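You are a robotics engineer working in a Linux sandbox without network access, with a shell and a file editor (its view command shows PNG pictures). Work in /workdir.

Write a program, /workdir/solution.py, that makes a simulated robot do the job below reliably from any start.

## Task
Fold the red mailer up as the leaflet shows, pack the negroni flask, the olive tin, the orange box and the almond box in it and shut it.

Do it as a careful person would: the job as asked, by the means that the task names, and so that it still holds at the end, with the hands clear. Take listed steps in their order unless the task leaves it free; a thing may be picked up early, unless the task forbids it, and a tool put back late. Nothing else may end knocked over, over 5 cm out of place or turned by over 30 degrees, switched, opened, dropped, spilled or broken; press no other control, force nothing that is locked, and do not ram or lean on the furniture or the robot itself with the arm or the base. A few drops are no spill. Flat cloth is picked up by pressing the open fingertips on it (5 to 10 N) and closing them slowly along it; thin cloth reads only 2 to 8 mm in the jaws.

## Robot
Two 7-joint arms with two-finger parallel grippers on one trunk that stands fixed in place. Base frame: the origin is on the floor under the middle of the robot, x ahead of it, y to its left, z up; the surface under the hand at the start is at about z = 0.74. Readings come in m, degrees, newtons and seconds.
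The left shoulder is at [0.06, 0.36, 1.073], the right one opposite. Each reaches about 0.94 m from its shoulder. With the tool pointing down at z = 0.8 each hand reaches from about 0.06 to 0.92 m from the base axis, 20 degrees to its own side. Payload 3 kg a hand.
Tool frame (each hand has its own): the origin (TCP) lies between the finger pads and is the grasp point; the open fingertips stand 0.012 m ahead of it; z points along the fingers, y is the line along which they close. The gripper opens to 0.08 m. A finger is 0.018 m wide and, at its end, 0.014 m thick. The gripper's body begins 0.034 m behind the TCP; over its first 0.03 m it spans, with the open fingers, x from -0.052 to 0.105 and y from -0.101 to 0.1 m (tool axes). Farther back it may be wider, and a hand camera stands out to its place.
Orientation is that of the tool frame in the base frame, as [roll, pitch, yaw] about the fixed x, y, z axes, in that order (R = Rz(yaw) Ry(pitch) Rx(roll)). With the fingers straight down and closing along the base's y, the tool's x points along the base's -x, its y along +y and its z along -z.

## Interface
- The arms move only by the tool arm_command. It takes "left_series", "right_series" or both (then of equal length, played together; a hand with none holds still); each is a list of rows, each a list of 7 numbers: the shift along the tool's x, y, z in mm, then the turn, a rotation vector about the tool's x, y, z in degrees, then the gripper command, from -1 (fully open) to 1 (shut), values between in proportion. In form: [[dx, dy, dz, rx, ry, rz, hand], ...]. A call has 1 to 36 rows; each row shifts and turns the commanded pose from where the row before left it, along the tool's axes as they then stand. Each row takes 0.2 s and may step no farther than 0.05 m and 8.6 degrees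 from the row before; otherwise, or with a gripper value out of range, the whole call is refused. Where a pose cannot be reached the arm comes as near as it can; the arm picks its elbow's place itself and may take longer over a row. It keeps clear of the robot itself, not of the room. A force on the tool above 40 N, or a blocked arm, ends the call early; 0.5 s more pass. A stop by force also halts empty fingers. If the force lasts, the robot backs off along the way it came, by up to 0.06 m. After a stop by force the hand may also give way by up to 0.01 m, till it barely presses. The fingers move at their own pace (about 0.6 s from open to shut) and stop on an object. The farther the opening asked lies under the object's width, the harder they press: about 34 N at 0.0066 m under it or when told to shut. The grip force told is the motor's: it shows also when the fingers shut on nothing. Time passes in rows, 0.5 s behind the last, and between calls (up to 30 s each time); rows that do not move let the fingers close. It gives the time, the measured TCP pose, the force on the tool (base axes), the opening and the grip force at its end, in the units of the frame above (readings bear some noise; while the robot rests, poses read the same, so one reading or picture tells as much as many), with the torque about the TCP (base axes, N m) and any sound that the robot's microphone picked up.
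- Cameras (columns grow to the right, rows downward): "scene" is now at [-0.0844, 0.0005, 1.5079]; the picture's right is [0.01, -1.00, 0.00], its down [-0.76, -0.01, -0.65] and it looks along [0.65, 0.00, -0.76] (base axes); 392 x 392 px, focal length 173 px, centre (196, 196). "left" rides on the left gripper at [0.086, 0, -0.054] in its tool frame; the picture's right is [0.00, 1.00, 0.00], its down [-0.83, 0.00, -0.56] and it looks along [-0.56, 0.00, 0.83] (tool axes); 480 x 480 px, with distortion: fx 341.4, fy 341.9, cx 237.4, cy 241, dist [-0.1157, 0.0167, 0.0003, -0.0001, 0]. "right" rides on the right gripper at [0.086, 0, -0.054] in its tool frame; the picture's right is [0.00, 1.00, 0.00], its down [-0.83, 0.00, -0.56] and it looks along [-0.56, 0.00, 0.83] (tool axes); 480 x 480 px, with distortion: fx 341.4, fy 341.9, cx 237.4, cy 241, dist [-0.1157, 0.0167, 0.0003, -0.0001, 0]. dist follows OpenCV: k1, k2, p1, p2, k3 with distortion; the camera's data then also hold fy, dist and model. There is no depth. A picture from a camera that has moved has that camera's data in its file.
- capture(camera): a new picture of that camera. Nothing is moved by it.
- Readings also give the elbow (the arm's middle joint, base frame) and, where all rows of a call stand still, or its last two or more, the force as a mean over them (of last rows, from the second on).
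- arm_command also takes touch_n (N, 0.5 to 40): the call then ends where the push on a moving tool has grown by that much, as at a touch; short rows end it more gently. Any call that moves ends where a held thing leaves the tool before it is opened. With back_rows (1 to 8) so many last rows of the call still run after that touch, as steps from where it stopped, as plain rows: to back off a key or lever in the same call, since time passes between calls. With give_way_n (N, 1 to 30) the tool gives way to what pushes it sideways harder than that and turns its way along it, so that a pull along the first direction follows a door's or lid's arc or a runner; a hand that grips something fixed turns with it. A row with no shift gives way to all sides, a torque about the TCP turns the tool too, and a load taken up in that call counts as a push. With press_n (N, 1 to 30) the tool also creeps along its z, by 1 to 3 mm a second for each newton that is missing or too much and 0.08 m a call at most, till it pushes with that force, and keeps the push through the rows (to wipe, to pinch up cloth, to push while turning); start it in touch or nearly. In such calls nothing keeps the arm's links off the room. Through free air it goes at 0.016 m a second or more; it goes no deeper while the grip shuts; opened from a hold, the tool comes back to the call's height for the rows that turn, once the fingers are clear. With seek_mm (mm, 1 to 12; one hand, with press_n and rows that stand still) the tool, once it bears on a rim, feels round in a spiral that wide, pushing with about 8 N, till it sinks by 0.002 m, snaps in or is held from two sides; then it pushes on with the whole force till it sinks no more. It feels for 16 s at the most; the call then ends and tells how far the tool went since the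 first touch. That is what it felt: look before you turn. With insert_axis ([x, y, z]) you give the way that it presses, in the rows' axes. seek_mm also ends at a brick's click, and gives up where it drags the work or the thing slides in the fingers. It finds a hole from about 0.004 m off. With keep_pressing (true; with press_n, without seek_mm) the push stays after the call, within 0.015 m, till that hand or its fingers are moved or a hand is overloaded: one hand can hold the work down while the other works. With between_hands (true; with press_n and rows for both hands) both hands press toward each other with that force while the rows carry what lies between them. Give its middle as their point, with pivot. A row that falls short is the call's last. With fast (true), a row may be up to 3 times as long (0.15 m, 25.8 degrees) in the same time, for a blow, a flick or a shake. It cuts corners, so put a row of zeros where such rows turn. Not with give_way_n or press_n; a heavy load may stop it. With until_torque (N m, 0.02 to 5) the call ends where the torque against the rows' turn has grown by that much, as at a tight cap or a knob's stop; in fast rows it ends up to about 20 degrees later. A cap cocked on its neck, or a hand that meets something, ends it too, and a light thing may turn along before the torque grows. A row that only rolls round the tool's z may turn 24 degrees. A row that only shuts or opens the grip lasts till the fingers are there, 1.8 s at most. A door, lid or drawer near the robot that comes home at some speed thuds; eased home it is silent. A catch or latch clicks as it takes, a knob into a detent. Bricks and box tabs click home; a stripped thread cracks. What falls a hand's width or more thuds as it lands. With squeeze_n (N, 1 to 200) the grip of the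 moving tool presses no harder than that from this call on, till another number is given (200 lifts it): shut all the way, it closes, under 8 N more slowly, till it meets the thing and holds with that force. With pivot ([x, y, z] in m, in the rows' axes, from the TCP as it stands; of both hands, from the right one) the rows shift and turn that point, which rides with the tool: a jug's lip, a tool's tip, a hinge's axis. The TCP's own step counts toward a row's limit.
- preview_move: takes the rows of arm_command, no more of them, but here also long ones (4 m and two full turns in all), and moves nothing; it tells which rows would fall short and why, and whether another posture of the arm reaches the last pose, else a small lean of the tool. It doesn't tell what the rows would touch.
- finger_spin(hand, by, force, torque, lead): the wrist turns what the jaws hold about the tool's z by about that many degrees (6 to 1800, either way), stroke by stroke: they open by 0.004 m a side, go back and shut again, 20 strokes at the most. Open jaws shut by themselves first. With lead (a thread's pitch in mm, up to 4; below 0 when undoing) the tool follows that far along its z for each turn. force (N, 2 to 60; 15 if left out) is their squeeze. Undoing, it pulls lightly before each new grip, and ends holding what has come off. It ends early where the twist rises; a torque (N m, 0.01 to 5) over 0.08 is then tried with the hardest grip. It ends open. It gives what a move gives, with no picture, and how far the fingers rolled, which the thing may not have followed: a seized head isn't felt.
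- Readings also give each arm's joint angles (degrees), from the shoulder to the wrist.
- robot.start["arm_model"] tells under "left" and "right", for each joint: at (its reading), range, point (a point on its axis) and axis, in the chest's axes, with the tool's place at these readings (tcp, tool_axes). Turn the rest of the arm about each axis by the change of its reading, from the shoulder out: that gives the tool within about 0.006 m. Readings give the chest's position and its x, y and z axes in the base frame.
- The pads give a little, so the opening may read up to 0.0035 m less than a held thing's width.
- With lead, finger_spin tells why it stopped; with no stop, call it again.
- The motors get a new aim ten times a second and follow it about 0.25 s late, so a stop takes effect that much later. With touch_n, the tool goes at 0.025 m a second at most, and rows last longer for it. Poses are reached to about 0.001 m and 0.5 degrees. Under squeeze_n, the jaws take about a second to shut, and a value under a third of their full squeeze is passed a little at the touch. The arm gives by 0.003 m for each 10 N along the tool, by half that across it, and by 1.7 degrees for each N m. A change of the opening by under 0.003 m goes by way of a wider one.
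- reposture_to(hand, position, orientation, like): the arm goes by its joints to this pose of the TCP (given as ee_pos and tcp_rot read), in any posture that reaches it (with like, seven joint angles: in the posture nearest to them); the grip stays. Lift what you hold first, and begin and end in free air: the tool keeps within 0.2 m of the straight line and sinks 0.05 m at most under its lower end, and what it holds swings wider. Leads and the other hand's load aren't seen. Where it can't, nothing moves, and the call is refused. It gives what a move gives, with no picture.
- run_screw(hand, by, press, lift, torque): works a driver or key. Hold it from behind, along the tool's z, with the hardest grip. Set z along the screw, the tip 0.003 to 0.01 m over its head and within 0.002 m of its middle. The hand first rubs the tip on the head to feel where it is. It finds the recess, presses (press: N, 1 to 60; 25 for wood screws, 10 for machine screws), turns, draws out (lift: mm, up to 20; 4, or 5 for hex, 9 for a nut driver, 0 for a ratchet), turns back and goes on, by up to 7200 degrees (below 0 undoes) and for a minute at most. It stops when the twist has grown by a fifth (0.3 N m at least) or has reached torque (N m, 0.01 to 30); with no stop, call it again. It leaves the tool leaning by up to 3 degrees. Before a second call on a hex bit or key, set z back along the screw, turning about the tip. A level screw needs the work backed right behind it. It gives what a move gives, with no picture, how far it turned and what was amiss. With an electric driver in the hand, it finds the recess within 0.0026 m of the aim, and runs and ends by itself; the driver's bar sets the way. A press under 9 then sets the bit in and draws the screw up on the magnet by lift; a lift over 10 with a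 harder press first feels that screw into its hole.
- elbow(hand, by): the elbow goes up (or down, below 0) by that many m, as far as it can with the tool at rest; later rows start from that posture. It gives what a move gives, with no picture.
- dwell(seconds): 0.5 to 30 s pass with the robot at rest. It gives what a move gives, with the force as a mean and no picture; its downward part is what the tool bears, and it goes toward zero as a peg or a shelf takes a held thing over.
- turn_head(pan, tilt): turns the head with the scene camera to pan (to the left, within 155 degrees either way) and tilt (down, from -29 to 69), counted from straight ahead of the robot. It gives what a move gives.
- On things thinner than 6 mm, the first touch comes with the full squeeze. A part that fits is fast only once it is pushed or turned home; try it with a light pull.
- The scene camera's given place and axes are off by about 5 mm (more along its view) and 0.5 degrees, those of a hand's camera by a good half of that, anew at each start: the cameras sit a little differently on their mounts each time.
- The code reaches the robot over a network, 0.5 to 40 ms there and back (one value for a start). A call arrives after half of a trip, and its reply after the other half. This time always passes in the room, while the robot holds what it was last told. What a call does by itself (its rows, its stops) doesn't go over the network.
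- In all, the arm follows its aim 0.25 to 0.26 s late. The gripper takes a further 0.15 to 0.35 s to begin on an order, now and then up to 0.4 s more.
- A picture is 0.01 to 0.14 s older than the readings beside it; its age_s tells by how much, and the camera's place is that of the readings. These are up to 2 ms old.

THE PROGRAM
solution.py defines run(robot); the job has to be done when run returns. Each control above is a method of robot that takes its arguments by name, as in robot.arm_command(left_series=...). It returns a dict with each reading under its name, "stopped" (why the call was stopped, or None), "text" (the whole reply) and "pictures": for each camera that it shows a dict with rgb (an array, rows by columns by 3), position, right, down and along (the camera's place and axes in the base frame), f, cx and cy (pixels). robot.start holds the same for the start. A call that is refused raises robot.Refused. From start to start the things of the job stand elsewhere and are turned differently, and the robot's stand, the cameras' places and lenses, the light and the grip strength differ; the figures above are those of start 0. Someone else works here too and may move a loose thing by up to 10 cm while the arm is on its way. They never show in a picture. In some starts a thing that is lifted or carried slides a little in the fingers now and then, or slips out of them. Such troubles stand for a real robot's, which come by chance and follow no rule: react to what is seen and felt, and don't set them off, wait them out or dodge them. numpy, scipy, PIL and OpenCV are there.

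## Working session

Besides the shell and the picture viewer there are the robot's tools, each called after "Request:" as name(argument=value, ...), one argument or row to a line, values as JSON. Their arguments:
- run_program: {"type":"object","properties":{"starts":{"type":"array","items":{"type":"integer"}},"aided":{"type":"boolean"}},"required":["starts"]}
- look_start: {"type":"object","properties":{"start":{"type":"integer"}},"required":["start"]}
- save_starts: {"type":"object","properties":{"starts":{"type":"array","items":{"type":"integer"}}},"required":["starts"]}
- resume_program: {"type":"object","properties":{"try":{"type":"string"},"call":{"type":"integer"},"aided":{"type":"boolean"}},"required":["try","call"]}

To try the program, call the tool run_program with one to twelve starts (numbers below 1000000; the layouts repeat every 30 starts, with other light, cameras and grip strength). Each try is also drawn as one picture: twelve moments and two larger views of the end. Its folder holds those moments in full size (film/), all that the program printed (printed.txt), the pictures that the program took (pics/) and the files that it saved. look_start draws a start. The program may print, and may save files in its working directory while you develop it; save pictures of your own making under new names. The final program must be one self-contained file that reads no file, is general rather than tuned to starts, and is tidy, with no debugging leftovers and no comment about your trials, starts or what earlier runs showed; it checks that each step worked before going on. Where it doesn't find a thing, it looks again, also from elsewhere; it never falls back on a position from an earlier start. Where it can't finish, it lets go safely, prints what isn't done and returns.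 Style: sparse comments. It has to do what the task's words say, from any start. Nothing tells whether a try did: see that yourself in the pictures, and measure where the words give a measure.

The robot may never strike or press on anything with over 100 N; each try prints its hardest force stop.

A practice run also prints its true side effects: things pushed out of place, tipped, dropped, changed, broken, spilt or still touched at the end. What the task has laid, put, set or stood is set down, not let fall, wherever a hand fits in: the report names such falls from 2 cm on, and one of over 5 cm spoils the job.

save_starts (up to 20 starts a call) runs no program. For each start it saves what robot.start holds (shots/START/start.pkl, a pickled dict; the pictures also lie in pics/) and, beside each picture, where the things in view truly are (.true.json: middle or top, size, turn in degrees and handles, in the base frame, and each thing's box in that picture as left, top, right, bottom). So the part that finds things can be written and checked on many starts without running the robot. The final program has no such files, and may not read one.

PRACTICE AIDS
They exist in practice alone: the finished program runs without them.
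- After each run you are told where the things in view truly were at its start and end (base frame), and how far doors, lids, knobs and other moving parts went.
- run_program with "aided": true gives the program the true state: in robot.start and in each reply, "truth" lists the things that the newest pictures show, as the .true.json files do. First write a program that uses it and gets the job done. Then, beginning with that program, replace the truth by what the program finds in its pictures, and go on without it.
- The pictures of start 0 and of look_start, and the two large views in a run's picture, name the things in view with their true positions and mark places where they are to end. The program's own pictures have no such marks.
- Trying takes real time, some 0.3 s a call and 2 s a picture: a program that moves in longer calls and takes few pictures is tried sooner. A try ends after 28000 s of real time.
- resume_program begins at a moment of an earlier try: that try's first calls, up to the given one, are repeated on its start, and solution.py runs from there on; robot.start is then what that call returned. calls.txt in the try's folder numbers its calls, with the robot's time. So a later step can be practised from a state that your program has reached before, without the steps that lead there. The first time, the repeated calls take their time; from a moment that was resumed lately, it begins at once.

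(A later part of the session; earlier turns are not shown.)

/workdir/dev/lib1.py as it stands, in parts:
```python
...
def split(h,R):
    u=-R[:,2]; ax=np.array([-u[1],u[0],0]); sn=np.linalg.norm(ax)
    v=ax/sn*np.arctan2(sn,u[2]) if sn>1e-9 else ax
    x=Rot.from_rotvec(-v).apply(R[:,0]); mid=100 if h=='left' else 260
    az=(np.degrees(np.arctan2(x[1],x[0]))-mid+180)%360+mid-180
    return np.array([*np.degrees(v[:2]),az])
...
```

View /workdir/runs/132_start295/film.png

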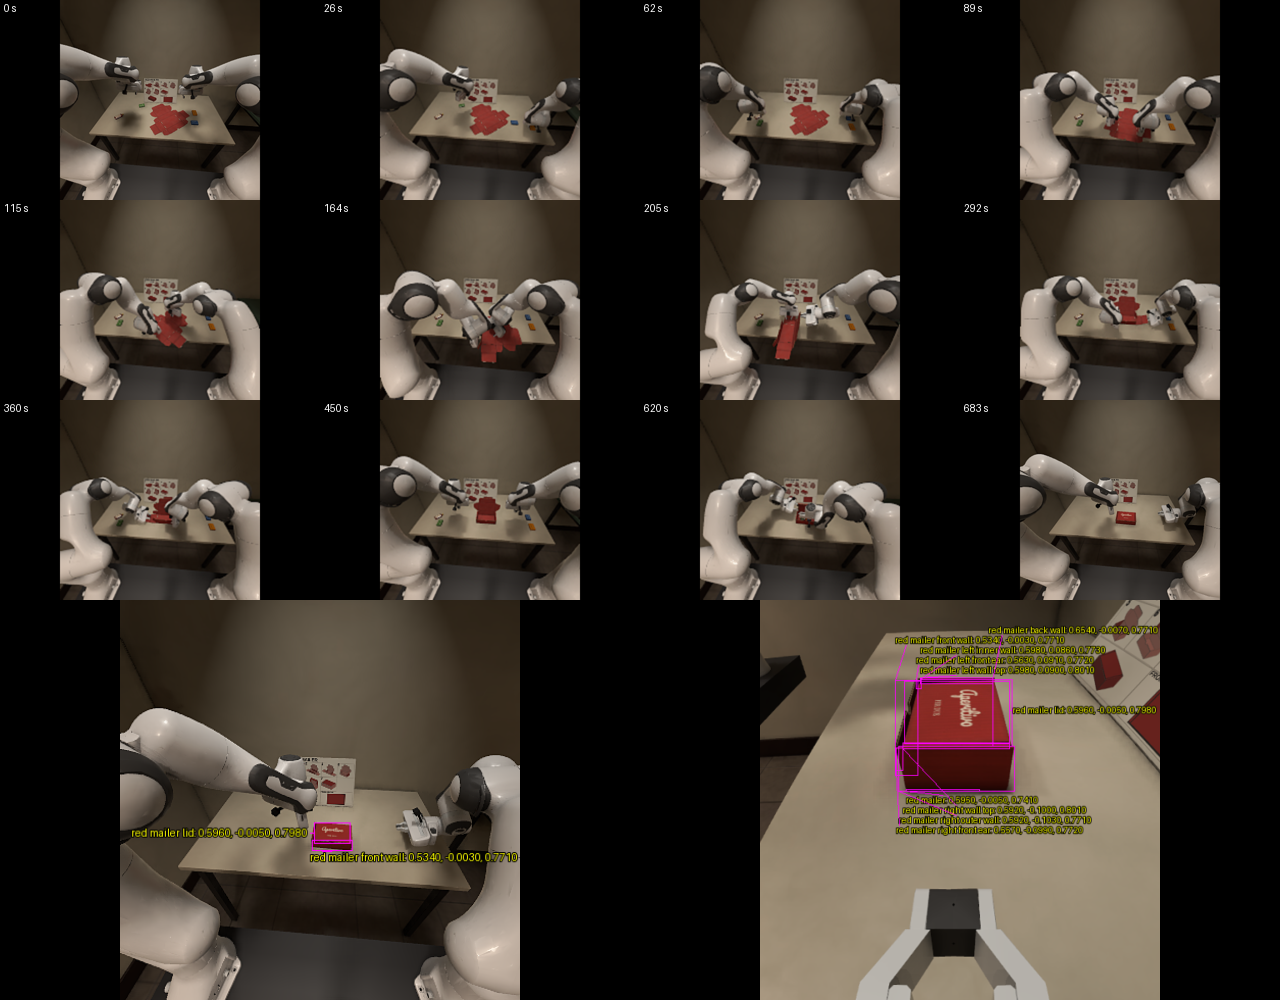

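```bash
cd /workdir && cmp solution.py runs/132_start295/solution.py && echo same && python3 - <<'E'
import ast,re,collections
s=open('solution.py').read(); t=ast.parse(s)
names=set()
for n in ast.walk(t):
    if isinstance(n,(ast.FunctionDef,ast.ClassDef)): names.add(n.name)
for n in t.body:
    if isinstance(n,ast.Assign):
        for x in ast.walk(n):
            if isinstance(x,ast.Name) and isinstance(x.ctx,ast.Store): names.add(x.id)
    if isinstance(n,(ast.Import,ast.ImportFrom)):
        for a in n.names: names.add((a.asname or a.name).split('.')[0])
print('unused:',[k for k in names if len(re.findall(r'\b'+re.escape(k)+r'\b',s))<2])
print('longest line',max(map(len,s.splitlines())))
E
grep -n "#" solution.py; grep -n "print(" solution.py; sed -n 1,20p solution.py
```

```text
same
unused: ['run']
longest line 118
65:# ---------------------------------------------------------------- shapes
68:MIDDLE = np.array([0.0, 55.0, 0.0])  # of the flat blank
70:# length, width, height
121:    folds["back"][1].append({"base": 18, "back": 18})  # tipped over onto the lid
167:# ---------------------------------------------------------------- vision
169:# yellow and pink, as they look inside the mailer
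192:        # Closing bridges the card's tan cut edges.
491:# ---------------------------------------------------------------- arms
676:# ---------------------------------------------------------------- hand poses at the mailer
677:# m is 1 on the mailer's right side and -1 on its left.
749:# ---------------------------------------------------------------- the job
751:# x, y, z, azimuth and lean of the left hand; the right one mirrors it
795:                # These two can look right from afar and still need pressing home.
839:    # -------- looking
919:    # -------- handling the four things
1050:    # -------- the flat blank
1134:    # -------- front and back wall
1163:        # The holding hand is turned aside to keep the two wrists apart.
1264:        # The holding hand makes way for the lid's wing.
1275:    # -------- the side walls
1359:        # The other hand sets the back wall upright, so that the inner wall clears its ear.
1426:    # -------- packing
1488:                # The lid's wing needs the room along the wall.
1503:    # -------- the lid
1571:        # The jaws stay narrow at first, lest the lid lag and the flap's edge get in between them.
802:                print(f"Trouble: {error}")
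828:                print(f"Trouble while letting go: {error}")
1106:            print(f"Sliding was cut short: {error}")
1597:            print(f"Not done: {'; '.join(step[0] for step in steps[i:])}.")
1599:    print("The mailer is folded, packed and shut.")
"""Folds the red mailer, packs the four things in it and shuts it.

Lengths are in mm, angles in degrees, heights count from the table top. A hand's
place is the point midway between its fingertips. A pose on the table is (x, y, yaw).
The mailer's own frame lies in the middle of its base, with Y toward the lid.
"""
import itertools
import re

import cv2
import numpy as np
from scipy.optimize import least_squares
from scipy.spatial.transform import Rotation

TABLE_Z = 740.0
HANDS = ("left", "right")
SIDE = {"left": -1, "right": 1}
ROOM = (0.0, 0.0, 0.0)
```

Request:
run_program(
  starts=[302,303,304,305,306,307,308,309,310,311],
)

```text
start 302: the program ran to its end; ended at 660 s after 385 calls; force stops 0; side effects: none; picture: runs/133_start302/film.png
truly, at the start (base frame, m): red mailer middle [0.454, -0.107, 0.741], turned -91.0 degrees; negroni flask middle [0.492, 0.258, 0.749], turned -28.0 degrees; red mailer inside top [0.458, -0.107, 0.743], turned -91.0 degrees; olive tin middle [0.633, 0.197, 0.749], turned 147.0 degrees; orange box middle [0.477, -0.438, 0.749], turned -59.0 degrees; almond box middle [0.674, -0.434, 0.75], turned 10.0 degrees; red mailer left wall top middle [0.458, 0.054, 0.741], turned to 0.0 degrees (shut 90.0, open 0.0); red mailer left inner wall middle [0.459, 0.086, 0.741], turned to 0.0 degrees (shut 90.0, open 0.0); red mailer left outer wall middle [0.457, 0.021, 0.741], turned to -0.0 degrees (shut 90.0, open 0.0); red mailer left back ear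 middle [0.544, 0.012, 0.741], turned to 0.0 degrees (shut 90.0, open 0.0); red mailer right inner wall middle [0.45, -0.3, 0.741], turned to 0.0 degrees (shut 90.0, open 0.0); red mailer left front ear middle [0.37, 0.016, 0.741], turned to -0.0 degrees (shut 90.0, open 0.0); red mailer right wall top middle [0.451, -0.268, 0.741], turned to 0.0 degrees (shut 90.0, open 0.0); red mailer right outer wall middle [0.452, -0.235, 0.741], turned to -0.0 degrees (shut 90.0, open 0.0); red mailer right back ear middle [0.539, -0.23, 0.741], turned to 0.0 degrees (shut 90.0, open 0.0); red mailer left lid wing middle [0.633, -0.002, 0.741], turned to 0.0 degrees (shut 90.0, open 0.0)
truly, at the end (base frame, m): red mailer middle [0.579, -0.01, 0.741], turned -92.0 degrees; red mailer left wall top middle [0.583, 0.085, 0.801], turned to 82.0 degrees (shut 90.0, open 0.0); red mailer left lid wing middle [0.583, 0.075, 0.776], turned to 93.6 degrees (shut 90.0, open 0.0); red mailer left outer wall middle [0.583, 0.088, 0.771], turned to 89.6 degrees (shut 90.0, open 0.0); red mailer left inner wall middle [0.583, 0.081, 0.772], turned to 97.3 degrees (shut 90.0, open 0.0); red mailer right wall top middle [0.575, -0.106, 0.801], turned to 81.7 degrees (shut 90.0, open 0.0); red mailer right outer wall middle [0.575, -0.109, 0.771], turned to 89.6 degrees (shut 90.0, open 0.0); red mailer lid middle [0.58, -0.011, 0.798], turned to 91.6 degrees (shut 90.0, open 0.0); red mailer front wall middle [0.52, -0.008, 0.771], turned to 88.8 degrees (shut 90.0, open 0.0); red mailer right inner wall middle [0.576, -0.102, 0.772], turned to 97.5 degrees (shut 90.0, open 0.0); red mailer tuck flap middle [0.523, -0.008, 0.77], turned to 87.9 degrees (shut 90.0, open 0.0); red mailer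 back wall middle [0.638, -0.013, 0.771], turned to 90.7 degrees (shut 90.0, open 0.0); leaflet middle [0.906, -0.024, 0.873], turned -88.0 degrees
truly, parts that move: red mailer left wall top turns from 90 (shut) to 0 (open) degrees: 0 at the start, -0.1 to 98.3 on the way, 82 at the end; red mailer left inner wall turns from 90 (shut) to 0 (open) degrees: 0 at the start, 0 to 104.2 on the way, 97.3 at the end; red mailer left outer wall turns from 90 (shut) to 0 (open) degrees: -0 at the start, -1.5 to 90.4 on the way, 89.6 at the end; red mailer left back ear turns from 90 (shut) to 0 (open) degrees: 0 at the start, -30.3 to 152.2 on the way, 89.5 at the end; red mailer right inner wall turns from 90 (shut) to 0 (open) degrees: 0 at the start, 0 to 105.1 on the way, 97.5 at the end; red mailer left front ear turns from 90 (shut) to 0 (open) degrees: -0 at the start, -58.7 to 148.4 on the way, 89.5 at the end; red mailer right wall top turns from 90 (shut) to 0 (open) degrees: 0 at the start, 0 to 95.3 on the way, 81.7 at the end; red mailer right outer wall turns from 90 (shut) to 0 (open) degrees: -0 at the start, -0.8 to 90.5 on the way, 89.6 at the end
The mailer is folded, packed and shut.

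start 303: the program ran to its end; ended at 677 s after 395 calls; force stops 0; side effects: none; picture: runs/133_start303/film.png
truly, at the start (base frame, m): red mailer middle [0.534, -0.081, 0.741], turned -38.0 degrees; negroni flask middle [0.605, 0.351, 0.749], turned -92.0 degrees; red mailer inside top [0.537, -0.078, 0.743], turned -38.0 degrees; olive tin middle [0.516, 0.182, 0.749], turned 35.0 degrees; orange box middle [0.685, -0.347, 0.749], turned 180.0 degrees; almond box middle [0.45, -0.316, 0.75], turned 88.0 degrees; red mailer right front ear middle [0.576, -0.224, 0.741], turned to -0.0 degrees (shut 90.0, open 0.0); red mailer front wall middle [0.48, -0.151, 0.741], turned to 0.0 degrees (shut 90.0, open 0.0); red mailer right outer wall middle [0.635, -0.16, 0.741], turned to -0.0 degrees (shut 90.0, open 0.0); red mailer right wall top middle [0.661, -0.18, 0.741], turned to 0.0 degrees (shut 90.0, open 0.0); red mailer right inner wall middle [0.686, -0.2, 0.741], turned to 0.0 degrees (shut 90.0, open 0.0); red mailer left lid wing middle [0.557, 0.125, 0.741], turned to 0.0 degrees (shut 90.0, open 0.0); red mailer tuck flap middle [0.693, 0.123, 0.741], turned to -0.0 degrees (shut 90.0, open 0.0); red mailer left front ear middle [0.385, -0.075, 0.741], turned to -0.0 degrees (shut 90.0, open 0.0); red mailer lid middle [0.642, 0.058, 0.741], turned to -0.0 degrees (shut 90.0, open 0.0); red mailer left back ear middle [0.492, 0.062, 0.741], turned to 0.0 degrees (shut 90.0, open 0.0)
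truly, at the end (base frame, m): red mailer middle [0.589, -0.007, 0.741], turned -92.0 degrees; red mailer left wall top middle [0.593, 0.088, 0.801], turned to 83.2 degrees (shut 90.0, open 0.0); red mailer left front ear middle [0.559, 0.089, 0.771], turned to 89.5 degrees (shut 90.0, open 0.0); red mailer left lid wing middle [0.593, 0.078, 0.776], turned to 93.0 degrees (shut 90.0, open 0.0); red mailer left outer wall middle [0.593, 0.091, 0.771], turned to 89.6 degrees (shut 90.0, open 0.0); red mailer left inner wall middle [0.593, 0.084, 0.772], turned to 96.0 degrees (shut 90.0, open 0.0); red mailer right wall top middle [0.586, -0.102, 0.801], turned to 80.6 degrees (shut 90.0, open 0.0); red mailer right outer wall middle [0.585, -0.106, 0.771], turned to 89.6 degrees (shut 90.0, open 0.0); red mailer lid middle [0.59, -0.007, 0.798], turned to 91.0 degrees (shut 90.0, open 0.0); red mailer front wall middle [0.529, -0.005, 0.771], turned to 87.3 degrees (shut 90.0, open 0.0); red mailer tuck flap middle [0.533, -0.005, 0.77], turned to 88.5 degrees (shut 90.0, open 0.0); red mailer right inner wall middle [0.586, -0.099, 0.773], turned to 98.6 degrees (shut 90.0, open 0.0); red mailer back wall middle [0.648, -0.01, 0.771], turned to 91.3 degrees (shut 90.0, open 0.0)
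truly, parts that move: red mailer right front ear turns from 90 (shut) to 0 (open) degrees: -0 at the start, -59.4 to 148.8 on the way, 89.5 at the end; red mailer front wall turns from 90 (shut) to 0 (open) degrees: 0 at the start, 0 to 155.3 on the way, 87.3 at the end; red mailer right outer wall turns from 90 (shut) to 0 (open) degrees: -0 at the start, -0.4 to 90.5 on the way, 89.6 at the end; red mailer right wall top turns from 90 (shut) to 0 (open) degrees: 0 at the start, 0 to 97.7 on the way, 80.6 at the end; red mailer right inner wall turns from 90 (shut) to 0 (open) degrees: 0 at the start, 0 to 110 on the way, 98.6 at the end; red mailer left lid wing turns from 90 (shut) to 0 (open) degrees: 0 at the start, -11 to 172 on the way, 93 at the end; red mailer tuck flap turns from 90 (shut) to 0 (open) degrees: -0 at the start, -0 to 114.2 on the way, 88.5 at the end; red mailer left front ear turns from 90 (shut) to 0 (open) degrees: -0 at the start, -59.4 to 150.5 on the way, 89.5 at the end
The mailer is folded, packed and shut.

start 304: the program ran to its end; ended at 663 s after 384 calls; force stops 0; side effects: none; picture: runs/133_start304/film.png
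truly, at the start (base frame, m): red mailer middle [0.663, 0.06, 0.741], turned 74.0 degrees; negroni flask middle [0.753, 0.317, 0.749], turned 24.0 degrees; red mailer inside top [0.659, 0.061, 0.743], turned 74.0 degrees; olive tin middle [0.753, 0.451, 0.749], turned -129.0 degrees; orange box middle [0.559, -0.325, 0.749], turned 124.0 degrees; almond box middle [0.688, -0.201, 0.75], turned -81.0 degrees; red mailer left inner wall middle [0.61, -0.125, 0.741], turned to 0.0 degrees (shut 90.0, open 0.0); red mailer left wall top middle [0.619, -0.094, 0.741], turned to 0.0 degrees (shut 90.0, open 0.0); red mailer right lid wing middle [0.523, 0.213, 0.741], turned to 0.0 degrees (shut 90.0, open 0.0); red mailer left outer wall middle [0.628, -0.063, 0.741], turned to -0.0 degrees (shut 90.0, open 0.0); red mailer right back ear middle [0.612, 0.201, 0.741], turned to 0.0 degrees (shut 90.0, open 0.0); red mailer left front ear middle [0.714, -0.08, 0.741], turned to -0.0 degrees (shut 90.0, open 0.0); red mailer left back ear middle [0.546, -0.032, 0.741], turned to 0.0 degrees (shut 90.0, open 0.0); red mailer tuck flap middle [0.414, 0.131, 0.741], turned to -0.0 degrees (shut 90.0, open 0.0); red mailer lid middle [0.494, 0.108, 0.741], turned to -0.0 degrees (shut 90.0, open 0.0); red mailer back wall middle [0.578, 0.085, 0.741], turned to -0.0 degrees (shut 90.0, open 0.0)
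truly, at the end (base frame, m): red mailer middle [0.594, -0.007, 0.741], turned -89.0 degrees; red mailer left wall top middle [0.593, 0.088, 0.801], turned to 81.5 degrees (shut 90.0, open 0.0); red mailer left front ear middle [0.558, 0.088, 0.771], turned to 89.5 degrees (shut 90.0, open 0.0); red mailer left lid wing middle [0.593, 0.079, 0.776], turned to 92.4 degrees (shut 90.0, open 0.0); red mailer left outer wall middle [0.593, 0.092, 0.771], turned to 89.6 degrees (shut 90.0, open 0.0); red mailer left inner wall middle [0.593, 0.085, 0.772], turned to 97.7 degrees (shut 90.0, open 0.0); red mailer right wall top middle [0.596, -0.102, 0.801], turned to 81.1 degrees (shut 90.0, open 0.0); red mailer right outer wall middle [0.596, -0.105, 0.771], turned to 89.6 degrees (shut 90.0, open 0.0); red mailer lid middle [0.594, -0.007, 0.798], turned to 91.0 degrees (shut 90.0, open 0.0); red mailer front wall middle [0.533, -0.008, 0.771], turned to 86.3 degrees (shut 90.0, open 0.0); red mailer right inner wall middle [0.596, -0.098, 0.773], turned to 98.2 degrees (shut 90.0, open 0.0); red mailer tuck flap middle [0.538, -0.008, 0.77], turned to 88.5 degrees (shut 90.0, open 0.0); red mailer back wall middle [0.653, -0.006, 0.771], turned to 91.3 degrees (shut 90.0, open 0.0)
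truly, parts that move: red mailer left inner wall turns from 90 (shut) to 0 (open) degrees: 0 at the start, 0 to 110.8 on the way, 97.7 at the end; red mailer left wall top turns from 90 (shut) to 0 (open) degrees: 0 at the start, -0.1 to 97.9 on the way, 81.5 at the end; red mailer right lid wing turns from 90 (shut) to 0 (open) degrees: 0 at the start, 0 to 172 on the way, 92.7 at the end; red mailer left outer wall turns from 90 (shut) to 0 (open) degrees: -0 at the start, -1.5 to 90.4 on the way, 89.6 at the end; red mailer right back ear turns from 90 (shut) to 0 (open) degrees: 0 at the start, -31.1 to 139.9 on the way, 89.5 at the end; red mailer left front ear turns from 90 (shut) to 0 (open) degrees: -0 at the start, -60.4 to 147.4 on the way, 89.5 at the end; red mailer left back ear turns from 90 (shut) to 0 (open) degrees: 0 at the start, -31.1 to 148.1 on the way, 89.5 at the end; red mailer tuck flap turns from 90 (shut) to 0 (open) degrees: -0 at the start, -0 to 111.6 on the way, 88.5 at the end
The mailer is folded, packed and shut.

start 305: the program ran to its end; ended at 510 s after 295 calls; force stops 3, the hardest at 47 N; side effects: none; picture: runs/133_start305/film.png
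truly, at the start (base frame, m): red mailer middle [0.53, -0.036, 0.741], turned 153.0 degrees; negroni flask middle [0.469, 0.287, 0.749], turned 148.0 degrees; red mailer inside top [0.528, -0.04, 0.743], turned 153.0 degrees; olive tin middle [0.678, 0.28, 0.749], turned 39.0 degrees; orange box middle [0.753, -0.289, 0.749], turned 155.0 degrees; almond box middle [0.47, -0.42, 0.75], turned 77.0 degrees; red mailer left lid wing middle [0.546, -0.243, 0.741], turned to 0.0 degrees (shut 90.0, open 0.0); red mailer tuck flap middle [0.412, -0.266, 0.741], turned to -0.0 degrees (shut 90.0, open 0.0); red mailer lid middle [0.45, -0.192, 0.741], turned to -0.0 degrees (shut 90.0, open 0.0); red mailer left back ear middle [0.598, -0.169, 0.741], turned to 0.0 degrees (shut 90.0, open 0.0); red mailer back wall middle [0.49, -0.115, 0.741], turned to -0.0 degrees (shut 90.0, open 0.0); red mailer right lid wing middle [0.353, -0.143, 0.741], turned to 0.0 degrees (shut 90.0, open 0.0); red mailer left outer wall middle [0.644, -0.095, 0.741], turned to -0.0 degrees (shut 90.0, open 0.0); red mailer left wall top middle [0.673, -0.11, 0.741], turned to 0.0 degrees (shut 90.0, open 0.0); red mailer right front ear middle [0.462, 0.097, 0.741], turned to -0.0 degrees (shut 90.0, open 0.0); red mailer left inner wall middle [0.702, -0.124, 0.741], turned to 0.0 degrees (shut 90.0, open 0.0)
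truly, at the end (base frame, m): red mailer middle [0.605, -0.031, 0.741], turned -95.0 degrees; negroni flask middle [0.537, 0.454, 0.749], turned -179.0 degrees; red mailer inside top [0.609, -0.032, 0.743], turned -95.0 degrees; olive tin middle [0.665, 0.457, 0.749], turned 0.0 degrees; orange box middle [0.666, -0.456, 0.749], turned -179.0 degrees; almond box middle [0.543, -0.456, 0.75], turned 0.0 degrees; red mailer tuck flap middle [0.667, -0.036, 0.941], turned to 0.7 degrees (shut 90.0, open 0.0); red mailer right lid wing middle [0.656, -0.145, 0.859], turned to 1.3 degrees (shut 90.0, open 0.0); red mailer left lid wing middle [0.675, 0.072, 0.859], turned to -1.7 degrees (shut 90.0, open 0.0); red mailer lid middle [0.666, -0.036, 0.858], turned to 0.1 degrees (shut 90.0, open 0.0); red mailer right wall top middle [0.597, -0.126, 0.801], turned to 80.2 degrees (shut 90.0, open 0.0); red mailer right front ear middle [0.564, -0.123, 0.77], turned to 89.5 degrees (shut 90.0, open 0.0); red mailer right inner wall middle [0.597, -0.122, 0.773], turned to 99.0 degrees (shut 90.0, open 0.0); red mailer right outer wall middle [0.597, -0.13, 0.771], turned to 89.6 degrees (shut 90.0, open 0.0); red mailer left inner wall middle [0.62, 0.156, 0.758], turned to 35.4 degrees (shut 90.0, open 0.0); red mailer front wall middle [0.545, -0.026, 0.771], turned to 89.0 degrees (shut 90.0, open 0.0)
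truly, parts that move: red mailer left lid wing turns from 90 (shut) to 0 (open) degrees: 0 at the start, -16.1 to 0.4 on the way, -1.7 at the end; red mailer tuck flap turns from 90 (shut) to 0 (open) degrees: -0 at the start, -0 to 3.7 on the way, 0.7 at the end; red mailer lid turns from 90 (shut) to 0 (open) degrees: -0 at the start, -3.5 to 13.2 on the way, 0.1 at the end; red mailer left back ear turns from 90 (shut) to 0 (open) degrees: 0 at the start, -28.7 to 150.3 on the way, 73.9 at the end; red mailer back wall turns from 90 (shut) to 0 (open) degrees: -0 at the start, -0.2 to 149.2 on the way, 89 at the end; red mailer right lid wing turns from 90 (shut) to 0 (open) degrees: 0 at the start, 0 to 3.5 on the way, 1.3 at the end; red mailer left outer wall turns from 90 (shut) to 0 (open) degrees: -0 at the start, -1.4 to 12.3 on the way, -0 at the end; red mailer left wall top turns from 90 (shut) to 0 (open) degrees: 0 at the start, -1.6 to 12.2 on the way, 0.2 at the end
Trouble: stopped in row 9 (left hand): the force on the tool passed its limit at 42 N (the readings are from after the stop); the commanded pose is now the measured one
Trouble: stopped in row 6 (left hand): the force on the tool passed its limit at 40 N (the readings are from after the stop); the commanded pose is now the measured one
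Trouble: stopped in row 9 (left hand): the force on the tool passed its limit at 47 N (the readings are from after the stop); the commanded pose is now the measured one
Not done: fold the left side; pack the four things; fold the lid's tuck flap; fold the lid's right wing; fold the lid's left wing; shut the lid.

start 306: the program ran to its end; ended at 737 s after 442 calls; force stops 0; side effects: none; picture: runs/133_start306/film.png
truly, at the start (base frame, m): red mailer middle [0.598, -0.064, 0.741], turned -114.0 degrees; negroni flask middle [0.692, 0.31, 0.749], turned 144.0 degrees; red mailer inside top [0.602, -0.065, 0.743], turned -114.0 degrees; olive tin middle [0.812, 0.279, 0.749], turned -68.0 degrees; orange box middle [0.808, -0.352, 0.749], turned 170.0 degrees; almond box middle [0.588, -0.369, 0.75], turned 154.0 degrees; red mailer left inner wall middle [0.677, 0.113, 0.741], turned to 0.0 degrees (shut 90.0, open 0.0); red mailer left wall top middle [0.664, 0.083, 0.741], turned to 0.0 degrees (shut 90.0, open 0.0); red mailer left front ear middle [0.568, 0.082, 0.741], turned to -0.0 degrees (shut 90.0, open 0.0); red mailer left outer wall middle [0.651, 0.053, 0.741], turned to -0.0 degrees (shut 90.0, open 0.0); red mailer left back ear middle [0.727, 0.011, 0.741], turned to 0.0 degrees (shut 90.0, open 0.0); red mailer right inner wall middle [0.519, -0.24, 0.741], turned to 0.0 degrees (shut 90.0, open 0.0); red mailer right wall top middle [0.532, -0.21, 0.741], turned to 0.0 degrees (shut 90.0, open 0.0); red mailer right front ear middle [0.469, -0.138, 0.741], turned to -0.0 degrees (shut 90.0, open 0.0); red mailer right outer wall middle [0.546, -0.18, 0.741], turned to -0.0 degrees (shut 90.0, open 0.0);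 red mailer front wall middle [0.518, -0.028, 0.741], turned to 0.0 degrees (shut 90.0, open 0.0)
truly, at the end (base frame, m): red mailer middle [0.61, -0.005, 0.741], turned -90.0 degrees; red mailer left wall top middle [0.61, 0.09, 0.801], turned to 88.8 degrees (shut 90.0, open 0.0); red mailer left lid wing middle [0.61, 0.081, 0.776], turned to 93.0 degrees (shut 90.0, open 0.0); red mailer left outer wall middle [0.61, 0.093, 0.771], turned to 89.5 degrees (shut 90.0, open 0.0); red mailer left inner wall middle [0.61, 0.086, 0.772], turned to 90.5 degrees (shut 90.0, open 0.0); red mailer right wall top middle [0.61, -0.1, 0.801], turned to 81.5 degrees (shut 90.0, open 0.0); red mailer right outer wall middle [0.61, -0.104, 0.771], turned to 89.6 degrees (shut 90.0, open 0.0); red mailer right inner wall middle [0.61, -0.097, 0.772], turned to 97.7 degrees (shut 90.0, open 0.0); red mailer lid middle [0.61, -0.005, 0.798], turned to 91.0 degrees (shut 90.0, open 0.0); red mailer front wall middle [0.55, -0.005, 0.771], turned to 89.1 degrees (shut 90.0, open 0.0); red mailer tuck flap middle [0.553, -0.005, 0.77], turned to 88.6 degrees (shut 90.0, open 0.0); red mailer back wall middle [0.668, -0.005, 0.771], turned to 91.3 degrees (shut 90.0, open 0.0)
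truly, parts that move: red mailer left inner wall turns from 90 (shut) to 0 (open) degrees: 0 at the start, 0 to 106.1 on the way, 90.5 at the end; red mailer left wall top turns from 90 (shut) to 0 (open) degrees: 0 at the start, -0.2 to 98.6 on the way, 88.8 at the end; red mailer left front ear turns from 90 (shut) to 0 (open) degrees: -0 at the start, -59 to 147.5 on the way, 89.5 at the end; red mailer left outer wall turns from 90 (shut) to 0 (open) degrees: -0 at the start, -2.1 to 90.4 on the way, 89.5 at the end; red mailer left back ear turns from 90 (shut) to 0 (open) degrees: 0 at the start, -32.4 to 151.3 on the way, 89.5 at the end; red mailer right inner wall turns from 90 (shut) to 0 (open) degrees: 0 at the start, 0 to 109.1 on the way, 97.7 at the end; red mailer right wall top turns from 90 (shut) to 0 (open) degrees: 0 at the start, 0 to 97.9 on the way, 81.5 at the end; red mailer right front ear turns from 90 (shut) to 0 (open) degrees: -0 at the start, -59 to 149.1 on the way, 89.5 at the end
Trouble: the tabs don't click into their slots
The mailer is folded, packed and shut.

start 307: the program ran to its end; ended at 778 s after 466 calls; force stops 0; side effects: none; picture: runs/133_start307/film.png
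truly, at the start (base frame, m): red mailer middle [0.668, -0.166, 0.741], turned -3.0 degrees; negroni flask middle [0.498, 0.148, 0.749], turned 34.0 degrees; red mailer inside top [0.668, -0.162, 0.743], turned -3.0 degrees; olive tin middle [0.628, 0.185, 0.749], turned 133.0 degrees; orange box middle [0.712, -0.486, 0.749], turned 122.0 degrees; almond box middle [0.626, -0.362, 0.75], turned 29.0 degrees; red mailer left lid wing middle [0.568, 0.016, 0.741], turned to 0.0 degrees (shut 90.0, open 0.0); red mailer left front ear middle [0.543, -0.247, 0.741], turned to -0.0 degrees (shut 90.0, open 0.0); red mailer left back ear middle [0.551, -0.073, 0.741], turned to 0.0 degrees (shut 90.0, open 0.0); red mailer front wall middle [0.664, -0.254, 0.741], turned to 0.0 degrees (shut 90.0, open 0.0); red mailer left outer wall middle [0.54, -0.16, 0.741], turned to -0.0 degrees (shut 90.0, open 0.0); red mailer left wall top middle [0.507, -0.158, 0.741], turned to 0.0 degrees (shut 90.0, open 0.0); red mailer left inner wall middle [0.475, -0.156, 0.741], turned to 0.0 degrees (shut 90.0, open 0.0); red mailer lid middle [0.677, 0.009, 0.741], turned to -0.0 degrees (shut 90.0, open 0.0); red mailer tuck flap middle [0.681, 0.092, 0.741], turned to -0.0 degrees (shut 90.0, open 0.0); red mailer back wall middle [0.672, -0.077, 0.741], turned to -0.0 degrees (shut 90.0, open 0.0)
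truly, at the end (base frame, m): red mailer middle [0.595, -0.011, 0.741], turned -92.0 degrees; red mailer left wall top middle [0.598, 0.084, 0.801], turned to 81.6 degrees (shut 90.0, open 0.0); red mailer left front ear middle [0.564, 0.085, 0.771], turned to 89.5 degrees (shut 90.0, open 0.0); red mailer left lid wing middle [0.598, 0.075, 0.776], turned to 93.4 degrees (shut 90.0, open 0.0); red mailer left outer wall middle [0.598, 0.087, 0.771], turned to 89.6 degrees (shut 90.0, open 0.0); red mailer left inner wall middle [0.598, 0.08, 0.772], turned to 97.7 degrees (shut 90.0, open 0.0); red mailer right wall top middle [0.593, -0.106, 0.801], turned to 81.0 degrees (shut 90.0, open 0.0); red mailer right outer wall middle [0.593, -0.109, 0.771], turned to 89.6 degrees (shut 90.0, open 0.0); red mailer lid middle [0.596, -0.011, 0.798], turned to 91.0 degrees (shut 90.0, open 0.0); red mailer front wall middle [0.536, -0.009, 0.771], turned to 88.1 degrees (shut 90.0, open 0.0); red mailer tuck flap middle [0.539, -0.009, 0.77], turned to 88.5 degrees (shut 90.0, open 0.0); red mailer back wall middle [0.654, -0.013, 0.771], turned to 91.3 degrees (shut 90.0, open 0.0)
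truly, parts that move: red mailer left lid wing turns from 90 (shut) to 0 (open) degrees: 0 at the start, -1.5 to 172 on the way, 93.4 at the end; red mailer left front ear turns from 90 (shut) to 0 (open) degrees: -0 at the start, -61.8 to 149.2 on the way, 89.5 at the end; red mailer left back ear turns from 90 (shut) to 0 (open) degrees: 0 at the start, -31.8 to 150.4 on the way, 89.5 at the end; red mailer front wall turns from 90 (shut) to 0 (open) degrees: 0 at the start, 0 to 156 on the way, 88.1 at the end; red mailer left outer wall turns from 90 (shut) to 0 (open) degrees: -0 at the start, -2 to 90.4 on the way, 89.6 at the end; red mailer left wall top turns from 90 (shut) to 0 (open) degrees: 0 at the start, -0.1 to 98.5 on the way, 81.6 at the end; red mailer left inner wall turns from 90 (shut) to 0 (open) degrees: 0 at the start, 0 to 104.4 on the way, 97.7 at the end; red mailer lid turns from 90 (shut) to 0 (open) degrees: -0 at the start, -4.5 to 91 on the way, 91 at the end
The mailer is folded, packed and shut.

start 308: the program ran to its end; ended at 714 s after 420 calls; force stops 0; side effects: none; picture: runs/133_start308/film.png
truly, at the start (base frame, m): red mailer middle [0.597, -0.049, 0.741], turned -116.0 degrees; negroni flask middle [0.632, 0.28, 0.749], turned 123.0 degrees; red mailer inside top [0.6, -0.051, 0.743], turned -116.0 degrees; olive tin middle [0.889, 0.238, 0.749], turned -144.0 degrees; orange box middle [0.804, -0.325, 0.749], turned 145.0 degrees; almond box middle [0.596, -0.473, 0.75], turned 112.0 degrees; red mailer right inner wall middle [0.511, -0.222, 0.741], turned to 0.0 degrees (shut 90.0, open 0.0); red mailer right wall top middle [0.525, -0.193, 0.741], turned to 0.0 degrees (shut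 90.0, open 0.0); red mailer right outer wall middle [0.54, -0.164, 0.741], turned to -0.0 degrees (shut 90.0, open 0.0); red mailer right front ear middle [0.465, -0.119, 0.741], turned to -0.0 degrees (shut 90.0, open 0.0); red mailer left front ear middle [0.573, 0.098, 0.741], turned to -0.0 degrees (shut 90.0, open 0.0); red mailer right back ear middle [0.621, -0.196, 0.741], turned to 0.0 degrees (shut 90.0, open 0.0); red mailer left inner wall middle [0.683, 0.124, 0.741], turned to 0.0 degrees (shut 90.0, open 0.0); red mailer left wall top middle [0.669, 0.095, 0.741], turned to 0.0 degrees (shut 90.0, open 0.0); red mailer left outer wall middle [0.654, 0.066, 0.741], turned to -0.0 degrees (shut 90.0, open 0.0); red mailer right lid wing middle [0.707, -0.225, 0.741], turned to 0.0 degrees (shut 90.0, open 0.0)
truly, at the end (base frame, m): red mailer left wall top middle [0.595, 0.086, 0.801], turned to 81.7 degrees (shut 90.0, open 0.0); red mailer left front ear middle [0.561, 0.085, 0.771], turned to 89.5 degrees (shut 90.0, open 0.0); red mailer left lid wing middle [0.595, 0.077, 0.776], turned to 93.1 degrees (shut 90.0, open 0.0); red mailer left outer wall middle [0.595, 0.089, 0.771], turned to 89.6 degrees (shut 90.0, open 0.0); red mailer left inner wall middle [0.595, 0.082, 0.772], turned to 97.5 degrees (shut 90.0, open 0.0); red mailer right wall top middle [0.599, -0.104, 0.801], turned to 81.6 degrees (shut 90.0, open 0.0); red mailer right outer wall middle [0.599, -0.108, 0.771], turned to 89.6 degrees (shut 90.0, open 0.0); red mailer lid middle [0.597, -0.009, 0.798], turned to 91.0 degrees (shut 90.0, open 0.0); red mailer front wall middle [0.537, -0.01, 0.771], turned to 88.2 degrees (shut 90.0, open 0.0); red mailer tuck flap middle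 [0.54, -0.01, 0.77], turned to 88.5 degrees (shut 90.0, open 0.0); red mailer back wall middle [0.655, -0.008, 0.771], turned to 91.3 degrees (shut 90.0, open 0.0)
truly, parts that move: red mailer right inner wall turns from 90 (shut) to 0 (open) degrees: 0 at the start, 0 to 106.3 on the way, 97.6 at the end; red mailer right wall top turns from 90 (shut) to 0 (open) degrees: 0 at the start, 0 to 97.5 on the way, 81.6 at the end; red mailer right outer wall turns from 90 (shut) to 0 (open) degrees: -0 at the start, -1.4 to 90.6 on the way, 89.6 at the end; red mailer right front ear turns from 90 (shut) to 0 (open) degrees: -0 at the start, -60.6 to 147 on the way, 89.5 at the end; red mailer left front ear turns from 90 (shut) to 0 (open) degrees: -0 at the start, -61.8 to 147.3 on the way, 89.5 at the end; red mailer right back ear turns from 90 (shut) to 0 (open) degrees: 0 at the start, -32.5 to 144.8 on the way, 89.5 at the end; red mailer left inner wall turns from 90 (shut) to 0 (open) degrees: 0 at the start, 0 to 105.3 on the way, 97.5 at the end; red mailer left wall top turns from 90 (shut) to 0 (open) degrees: 0 at the start, -0.2 to 99 on the way, 81.7 at the end
The mailer is folded, packed and shut.

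start 309: the program ran to its end; ended at 657 s after 394 calls; force stops 0; side effects: none; picture: runs/133_start309/film.png
truly, at the start (base frame, m): red mailer middle [0.558, -0.069, 0.741], turned -113.0 degrees; negroni flask middle [0.62, 0.362, 0.749], turned 163.0 degrees; red mailer inside top [0.562, -0.07, 0.743], turned -113.0 degrees; olive tin middle [0.677, 0.205, 0.749], turned 125.0 degrees; orange box middle [0.712, -0.36, 0.749], turned -31.0 degrees; almond box middle [0.505, -0.383, 0.75], turned 136.0 degrees; red mailer right back ear middle [0.59, -0.215, 0.741], turned to 0.0 degrees (shut 90.0, open 0.0); red mailer right wall top middle [0.494, -0.217, 0.741], turned to 0.0 degrees (shut 90.0, open 0.0); red mailer right inner wall middle [0.482, -0.246, 0.741], turned to 0.0 degrees (shut 90.0, open 0.0); red mailer right lid wing middle [0.677, -0.239, 0.741], turned to 0.0 degrees (shut 90.0, open 0.0); red mailer right outer wall middle [0.507, -0.186, 0.741], turned to -0.0 degrees (shut 90.0, open 0.0); red mailer left front ear middle [0.526, 0.077, 0.741], turned to -0.0 degrees (shut 90.0, open 0.0); red mailer back wall middle [0.64, -0.104, 0.741], turned to -0.0 degrees (shut 90.0, open 0.0); red mailer lid middle [0.719, -0.138, 0.741], turned to -0.0 degrees (shut 90.0, open 0.0); red mailer right front ear middle [0.43, -0.145, 0.741], turned to -0.0 degrees (shut 90.0, open 0.0); red mailer left wall top middle [0.622, 0.079, 0.741], turned to 0.0 degrees (shut 90.0, open 0.0)
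truly, at the end (base frame, m): red mailer middle [0.596, -0.008, 0.741], turned -91.0 degrees; red mailer left wall top middle [0.598, 0.088, 0.801], turned to 82.4 degrees (shut 90.0, open 0.0); red mailer left lid wing middle [0.598, 0.078, 0.776], turned to 92.9 degrees (shut 90.0, open 0.0); red mailer left outer wall middle [0.598, 0.091, 0.771], turned to 89.6 degrees (shut 90.0, open 0.0); red mailer left inner wall middle [0.598, 0.084, 0.772], turned to 96.9 degrees (shut 90.0, open 0.0); red mailer right wall top middle [0.593, -0.103, 0.801], turned to 81.3 degrees (shut 90.0, open 0.0); red mailer right outer wall middle [0.593, -0.106, 0.771], turned to 89.6 degrees (shut 90.0, open 0.0); red mailer lid middle [0.596, -0.008, 0.798], turned to 91.0 degrees (shut 90.0, open 0.0); red mailer front wall middle [0.536, -0.006, 0.771], turned to 88.9 degrees (shut 90.0, open 0.0); red mailer tuck flap middle [0.539, -0.006, 0.77], turned to 88.6 degrees (shut 90.0, open 0.0); red mailer right inner wall middle [0.593, -0.099, 0.773], turned to 98.0 degrees (shut 90.0, open 0.0); red mailer back wall middle [0.654, -0.009, 0.771], turned to 91.3 degrees (shut 90.0, open 0.0); leaflet middle [0.943, -0.047, 0.873], turned -86.0 degrees
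truly, parts that move: red mailer right back ear turns from 90 (shut) to 0 (open) degrees: 0 at the start, -32.7 to 141.7 on the way, 89.5 at the end; red mailer right wall top turns from 90 (shut) to 0 (open) degrees: 0 at the start, 0 to 98.1 on the way, 81.3 at the end; red mailer right inner wall turns from 90 (shut) to 0 (open) degrees: 0 at the start, 0 to 109 on the way, 98 at the end; red mailer right lid wing turns from 90 (shut) to 0 (open) degrees: 0 at the start, 0 to 172 on the way, 93.2 at the end; red mailer right outer wall turns from 90 (shut) to 0 (open) degrees: -0 at the start, -0.5 to 90.5 on the way, 89.6 at the end; red mailer left front ear turns from 90 (shut) to 0 (open) degrees: -0 at the start, -58.1 to 148.7 on the way, 89.5 at the end; red mailer back wall turns from 90 (shut) to 0 (open) degrees: -0 at the start, -0.2 to 150.4 on the way, 91.3 at the end; red mailer lid turns from 90 (shut) to 0 (open) degrees: -0 at the start, -4.4 to 91 on the way, 91 at the end
The mailer is folded, packed and shut.

start 310: the program ran to its end; ended at 671 s after 396 calls; force stops 0; side effects: none; picture: runs/133_start310/film.png
truly, at the start (base frame, m): red mailer middle [0.577, 0.024, 0.741], turned -122.0 degrees; negroni flask middle [0.716, 0.309, 0.749], turned -116.0 degrees; red mailer inside top [0.581, 0.022, 0.743], turned -122.0 degrees; olive tin middle [0.576, 0.299, 0.749], turned -113.0 degrees; orange box middle [0.738, -0.257, 0.749], turned -158.0 degrees; almond box middle [0.623, -0.302, 0.75], turned -175.0 degrees; red mailer left inner wall middle [0.68, 0.187, 0.741], turned to 0.0 degrees (shut 90.0, open 0.0); red mailer left wall top middle [0.663, 0.16, 0.741], turned to 0.0 degrees (shut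 90.0, open 0.0); red mailer left outer wall middle [0.646, 0.132, 0.741], turned to -0.0 degrees (shut 90.0, open 0.0); red mailer left front ear middle [0.568, 0.173, 0.741], turned to -0.0 degrees (shut 90.0, open 0.0); red mailer left back ear middle [0.716, 0.08, 0.741], turned to 0.0 degrees (shut 90.0, open 0.0); red mailer front wall middle [0.503, 0.071, 0.741], turned to 0.0 degrees (shut 90.0, open 0.0); red mailer right inner wall middle [0.475, -0.14, 0.741], turned to 0.0 degrees (shut 90.0, open 0.0); red mailer right wall top middle [0.492, -0.112, 0.741], turned to 0.0 degrees (shut 90.0, open 0.0); red mailer right outer wall middle [0.509, -0.085, 0.741], turned to -0.0 degrees (shut 90.0, open 0.0); red mailer right back ear middle [0.587, -0.125, 0.741], turned to 0.0 degrees (shut 90.0, open 0.0)
truly, at the end (base frame, m): red mailer middle [0.59, -0.011, 0.741], turned -89.0 degrees; red mailer left wall top middle [0.587, 0.084, 0.801], turned to 81.4 degrees (shut 90.0, open 0.0); red mailer left lid wing middle [0.588, 0.075, 0.776], turned to 93.0 degrees (shut 90.0, open 0.0); red mailer left outer wall middle [0.587, 0.087, 0.771], turned to 89.6 degrees (shut 90.0, open 0.0); red mailer left inner wall middle [0.587, 0.08, 0.773], turned to 97.8 degrees (shut 90.0, open 0.0); red mailer right wall top middle [0.592, -0.106, 0.801], turned to 80.4 degrees (shut 90.0, open 0.0); red mailer right outer wall middle [0.592, -0.11, 0.771], turned to 89.6 degrees (shut 90.0, open 0.0); red mailer lid middle [0.59, -0.011, 0.798], turned to 91.0 degrees (shut 90.0, open 0.0); red mailer front wall middle [0.53, -0.013, 0.771], turned to 89.1 degrees (shut 90.0, open 0.0); red mailer tuck flap middle [0.533, -0.013, 0.77], turned to 88.6 degrees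 (shut 90.0, open 0.0); red mailer right inner wall middle [0.592, -0.103, 0.773], turned to 98.8 degrees (shut 90.0, open 0.0); red mailer right lid wing middle [0.592, -0.097, 0.776], turned to 93.3 degrees (shut 90.0, open 0.0); red mailer back wall middle [0.648, -0.01, 0.771], turned to 91.3 degrees (shut 90.0, open 0.0)
truly, parts that move: red mailer left inner wall turns from 90 (shut) to 0 (open) degrees: 0 at the start, 0 to 110.1 on the way, 97.8 at the end; red mailer left wall top turns from 90 (shut) to 0 (open) degrees: 0 at the start, -0.1 to 98.1 on the way, 81.4 at the end; red mailer left outer wall turns from 90 (shut) to 0 (open) degrees: -0 at the start, -1.3 to 90.4 on the way, 89.6 at the end; red mailer left front ear turns from 90 (shut) to 0 (open) degrees: -0 at the start, -59.9 to 147.5 on the way, 89.5 at the end; red mailer left back ear turns from 90 (shut) to 0 (open) degrees: 0 at the start, -29.7 to 151 on the way, 89.5 at the end; red mailer front wall turns from 90 (shut) to 0 (open) degrees: 0 at the start, 0 to 155.5 on the way, 89.1 at the end; red mailer right inner wall turns from 90 (shut) to 0 (open) degrees: 0 at the start, 0 to 109.8 on the way, 98.8 at the end; red mailer right wall top turns from 90 (shut) to 0 (open) degrees: 0 at the start, 0 to 98.4 on the way, 80.4 at the end
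The mailer is folded, packed and shut.

start 311: the program ran to its end; ended at 728 s after 440 calls; force stops 0; side effects: none; picture: runs/133_start311/film.png
truly, at the start (base frame, m): red mailer middle [0.482, -0.016, 0.741], turned -97.0 degrees; negroni flask middle [0.531, 0.361, 0.749], turned -60.0 degrees; red mailer inside top [0.486, -0.017, 0.743], turned -97.0 degrees; olive tin middle [0.663, 0.245, 0.749], turned -61.0 degrees; orange box middle [0.517, -0.364, 0.749], turned -146.0 degrees; almond box middle [0.693, -0.383, 0.75], turned -96.0 degrees; red mailer left inner wall middle [0.505, 0.175, 0.741], turned to 0.0 degrees (shut 90.0, open 0.0); red mailer left wall top middle [0.501, 0.143, 0.741], turned to 0.0 degrees (shut 90.0, open 0.0); red mailer left outer wall middle [0.497, 0.111, 0.741], turned to -0.0 degrees (shut 90.0, open 0.0); red mailer left front ear middle [0.41, 0.114, 0.741], turned to -0.0 degrees (shut 90.0, open 0.0); red mailer left back ear middle [0.583, 0.093, 0.741], turned to 0.0 degrees (shut 90.0, open 0.0); red mailer right inner wall middle [0.459, -0.208, 0.741], turned to 0.0 degrees (shut 90.0, open 0.0); red mailer right back ear middle [0.554, -0.147, 0.741], turned to 0.0 degrees (shut 90.0, open 0.0); red mailer right wall top middle [0.463, -0.176, 0.741], turned to 0.0 degrees (shut 90.0, open 0.0); red mailer right lid wing middle [0.645, -0.145, 0.741], turned to 0.0 degrees (shut 90.0, open 0.0); red mailer front wall middle [0.395, -0.006, 0.741], turned to 0.0 degrees (shut 90.0, open 0.0)
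truly, at the end (base frame, m): red mailer middle [0.575, -0.005, 0.741], turned -93.0 degrees; red mailer left wall top middle [0.58, 0.09, 0.801], turned to 81.8 degrees (shut 90.0, open 0.0); red mailer left lid wing middle [0.579, 0.081, 0.776], turned to 93.4 degrees (shut 90.0, open 0.0); red mailer left outer wall middle [0.58, 0.093, 0.771], turned to 89.6 degrees (shut 90.0, open 0.0); red mailer left inner wall middle [0.58, 0.086, 0.772], turned to 97.5 degrees (shut 90.0, open 0.0); red mailer right wall top middle [0.571, -0.1, 0.801], turned to 81.0 degrees (shut 90.0, open 0.0); red mailer lid middle [0.576, -0.005, 0.798], turned to 91.0 degrees (shut 90.0, open 0.0); red mailer right outer wall middle [0.571, -0.103, 0.771], turned to 89.6 degrees (shut 90.0, open 0.0); red mailer front wall middle [0.516, -0.002, 0.771], turned to 88.6 degrees (shut 90.0, open 0.0); red mailer tuck flap middle [0.519, -0.002, 0.77], turned to 88.6 degrees (shut 90.0, open 0.0); red mailer back wall middle [0.634, -0.008, 0.771], turned to 91.3 degrees (shut 90.0, open 0.0); leaflet middle [0.886, -0.032, 0.873], turned -94.0 degrees
truly, parts that move: red mailer left inner wall turns from 90 (shut) to 0 (open) degrees: 0 at the start, 0 to 105.3 on the way, 97.5 at the end; red mailer left wall top turns from 90 (shut) to 0 (open) degrees: 0 at the start, -0.1 to 98 on the way, 81.8 at the end; red mailer left outer wall turns from 90 (shut) to 0 (open) degrees: -0 at the start, -1.5 to 90.4 on the way, 89.6 at the end; red mailer left front ear turns from 90 (shut) to 0 (open) degrees: -0 at the start, -62 to 150.6 on the way, 89.5 at the end; red mailer left back ear turns from 90 (shut) to 0 (open) degrees: 0 at the start, -32.7 to 147.4 on the way, 89.5 at the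 end; red mailer right inner wall turns from 90 (shut) to 0 (open) degrees: 0 at the start, 0 to 106.9 on the way, 98.2 at the end; red mailer right back ear turns from 90 (shut) to 0 (open) degrees: 0 at the start, -32.7 to 142.3 on the way, 89.5 at the end; red mailer right wall top turns from 90 (shut) to 0 (open) degrees: 0 at the start, 0 to 98.3 on the way, 81 at the end
The mailer is folded, packed and shut.
```

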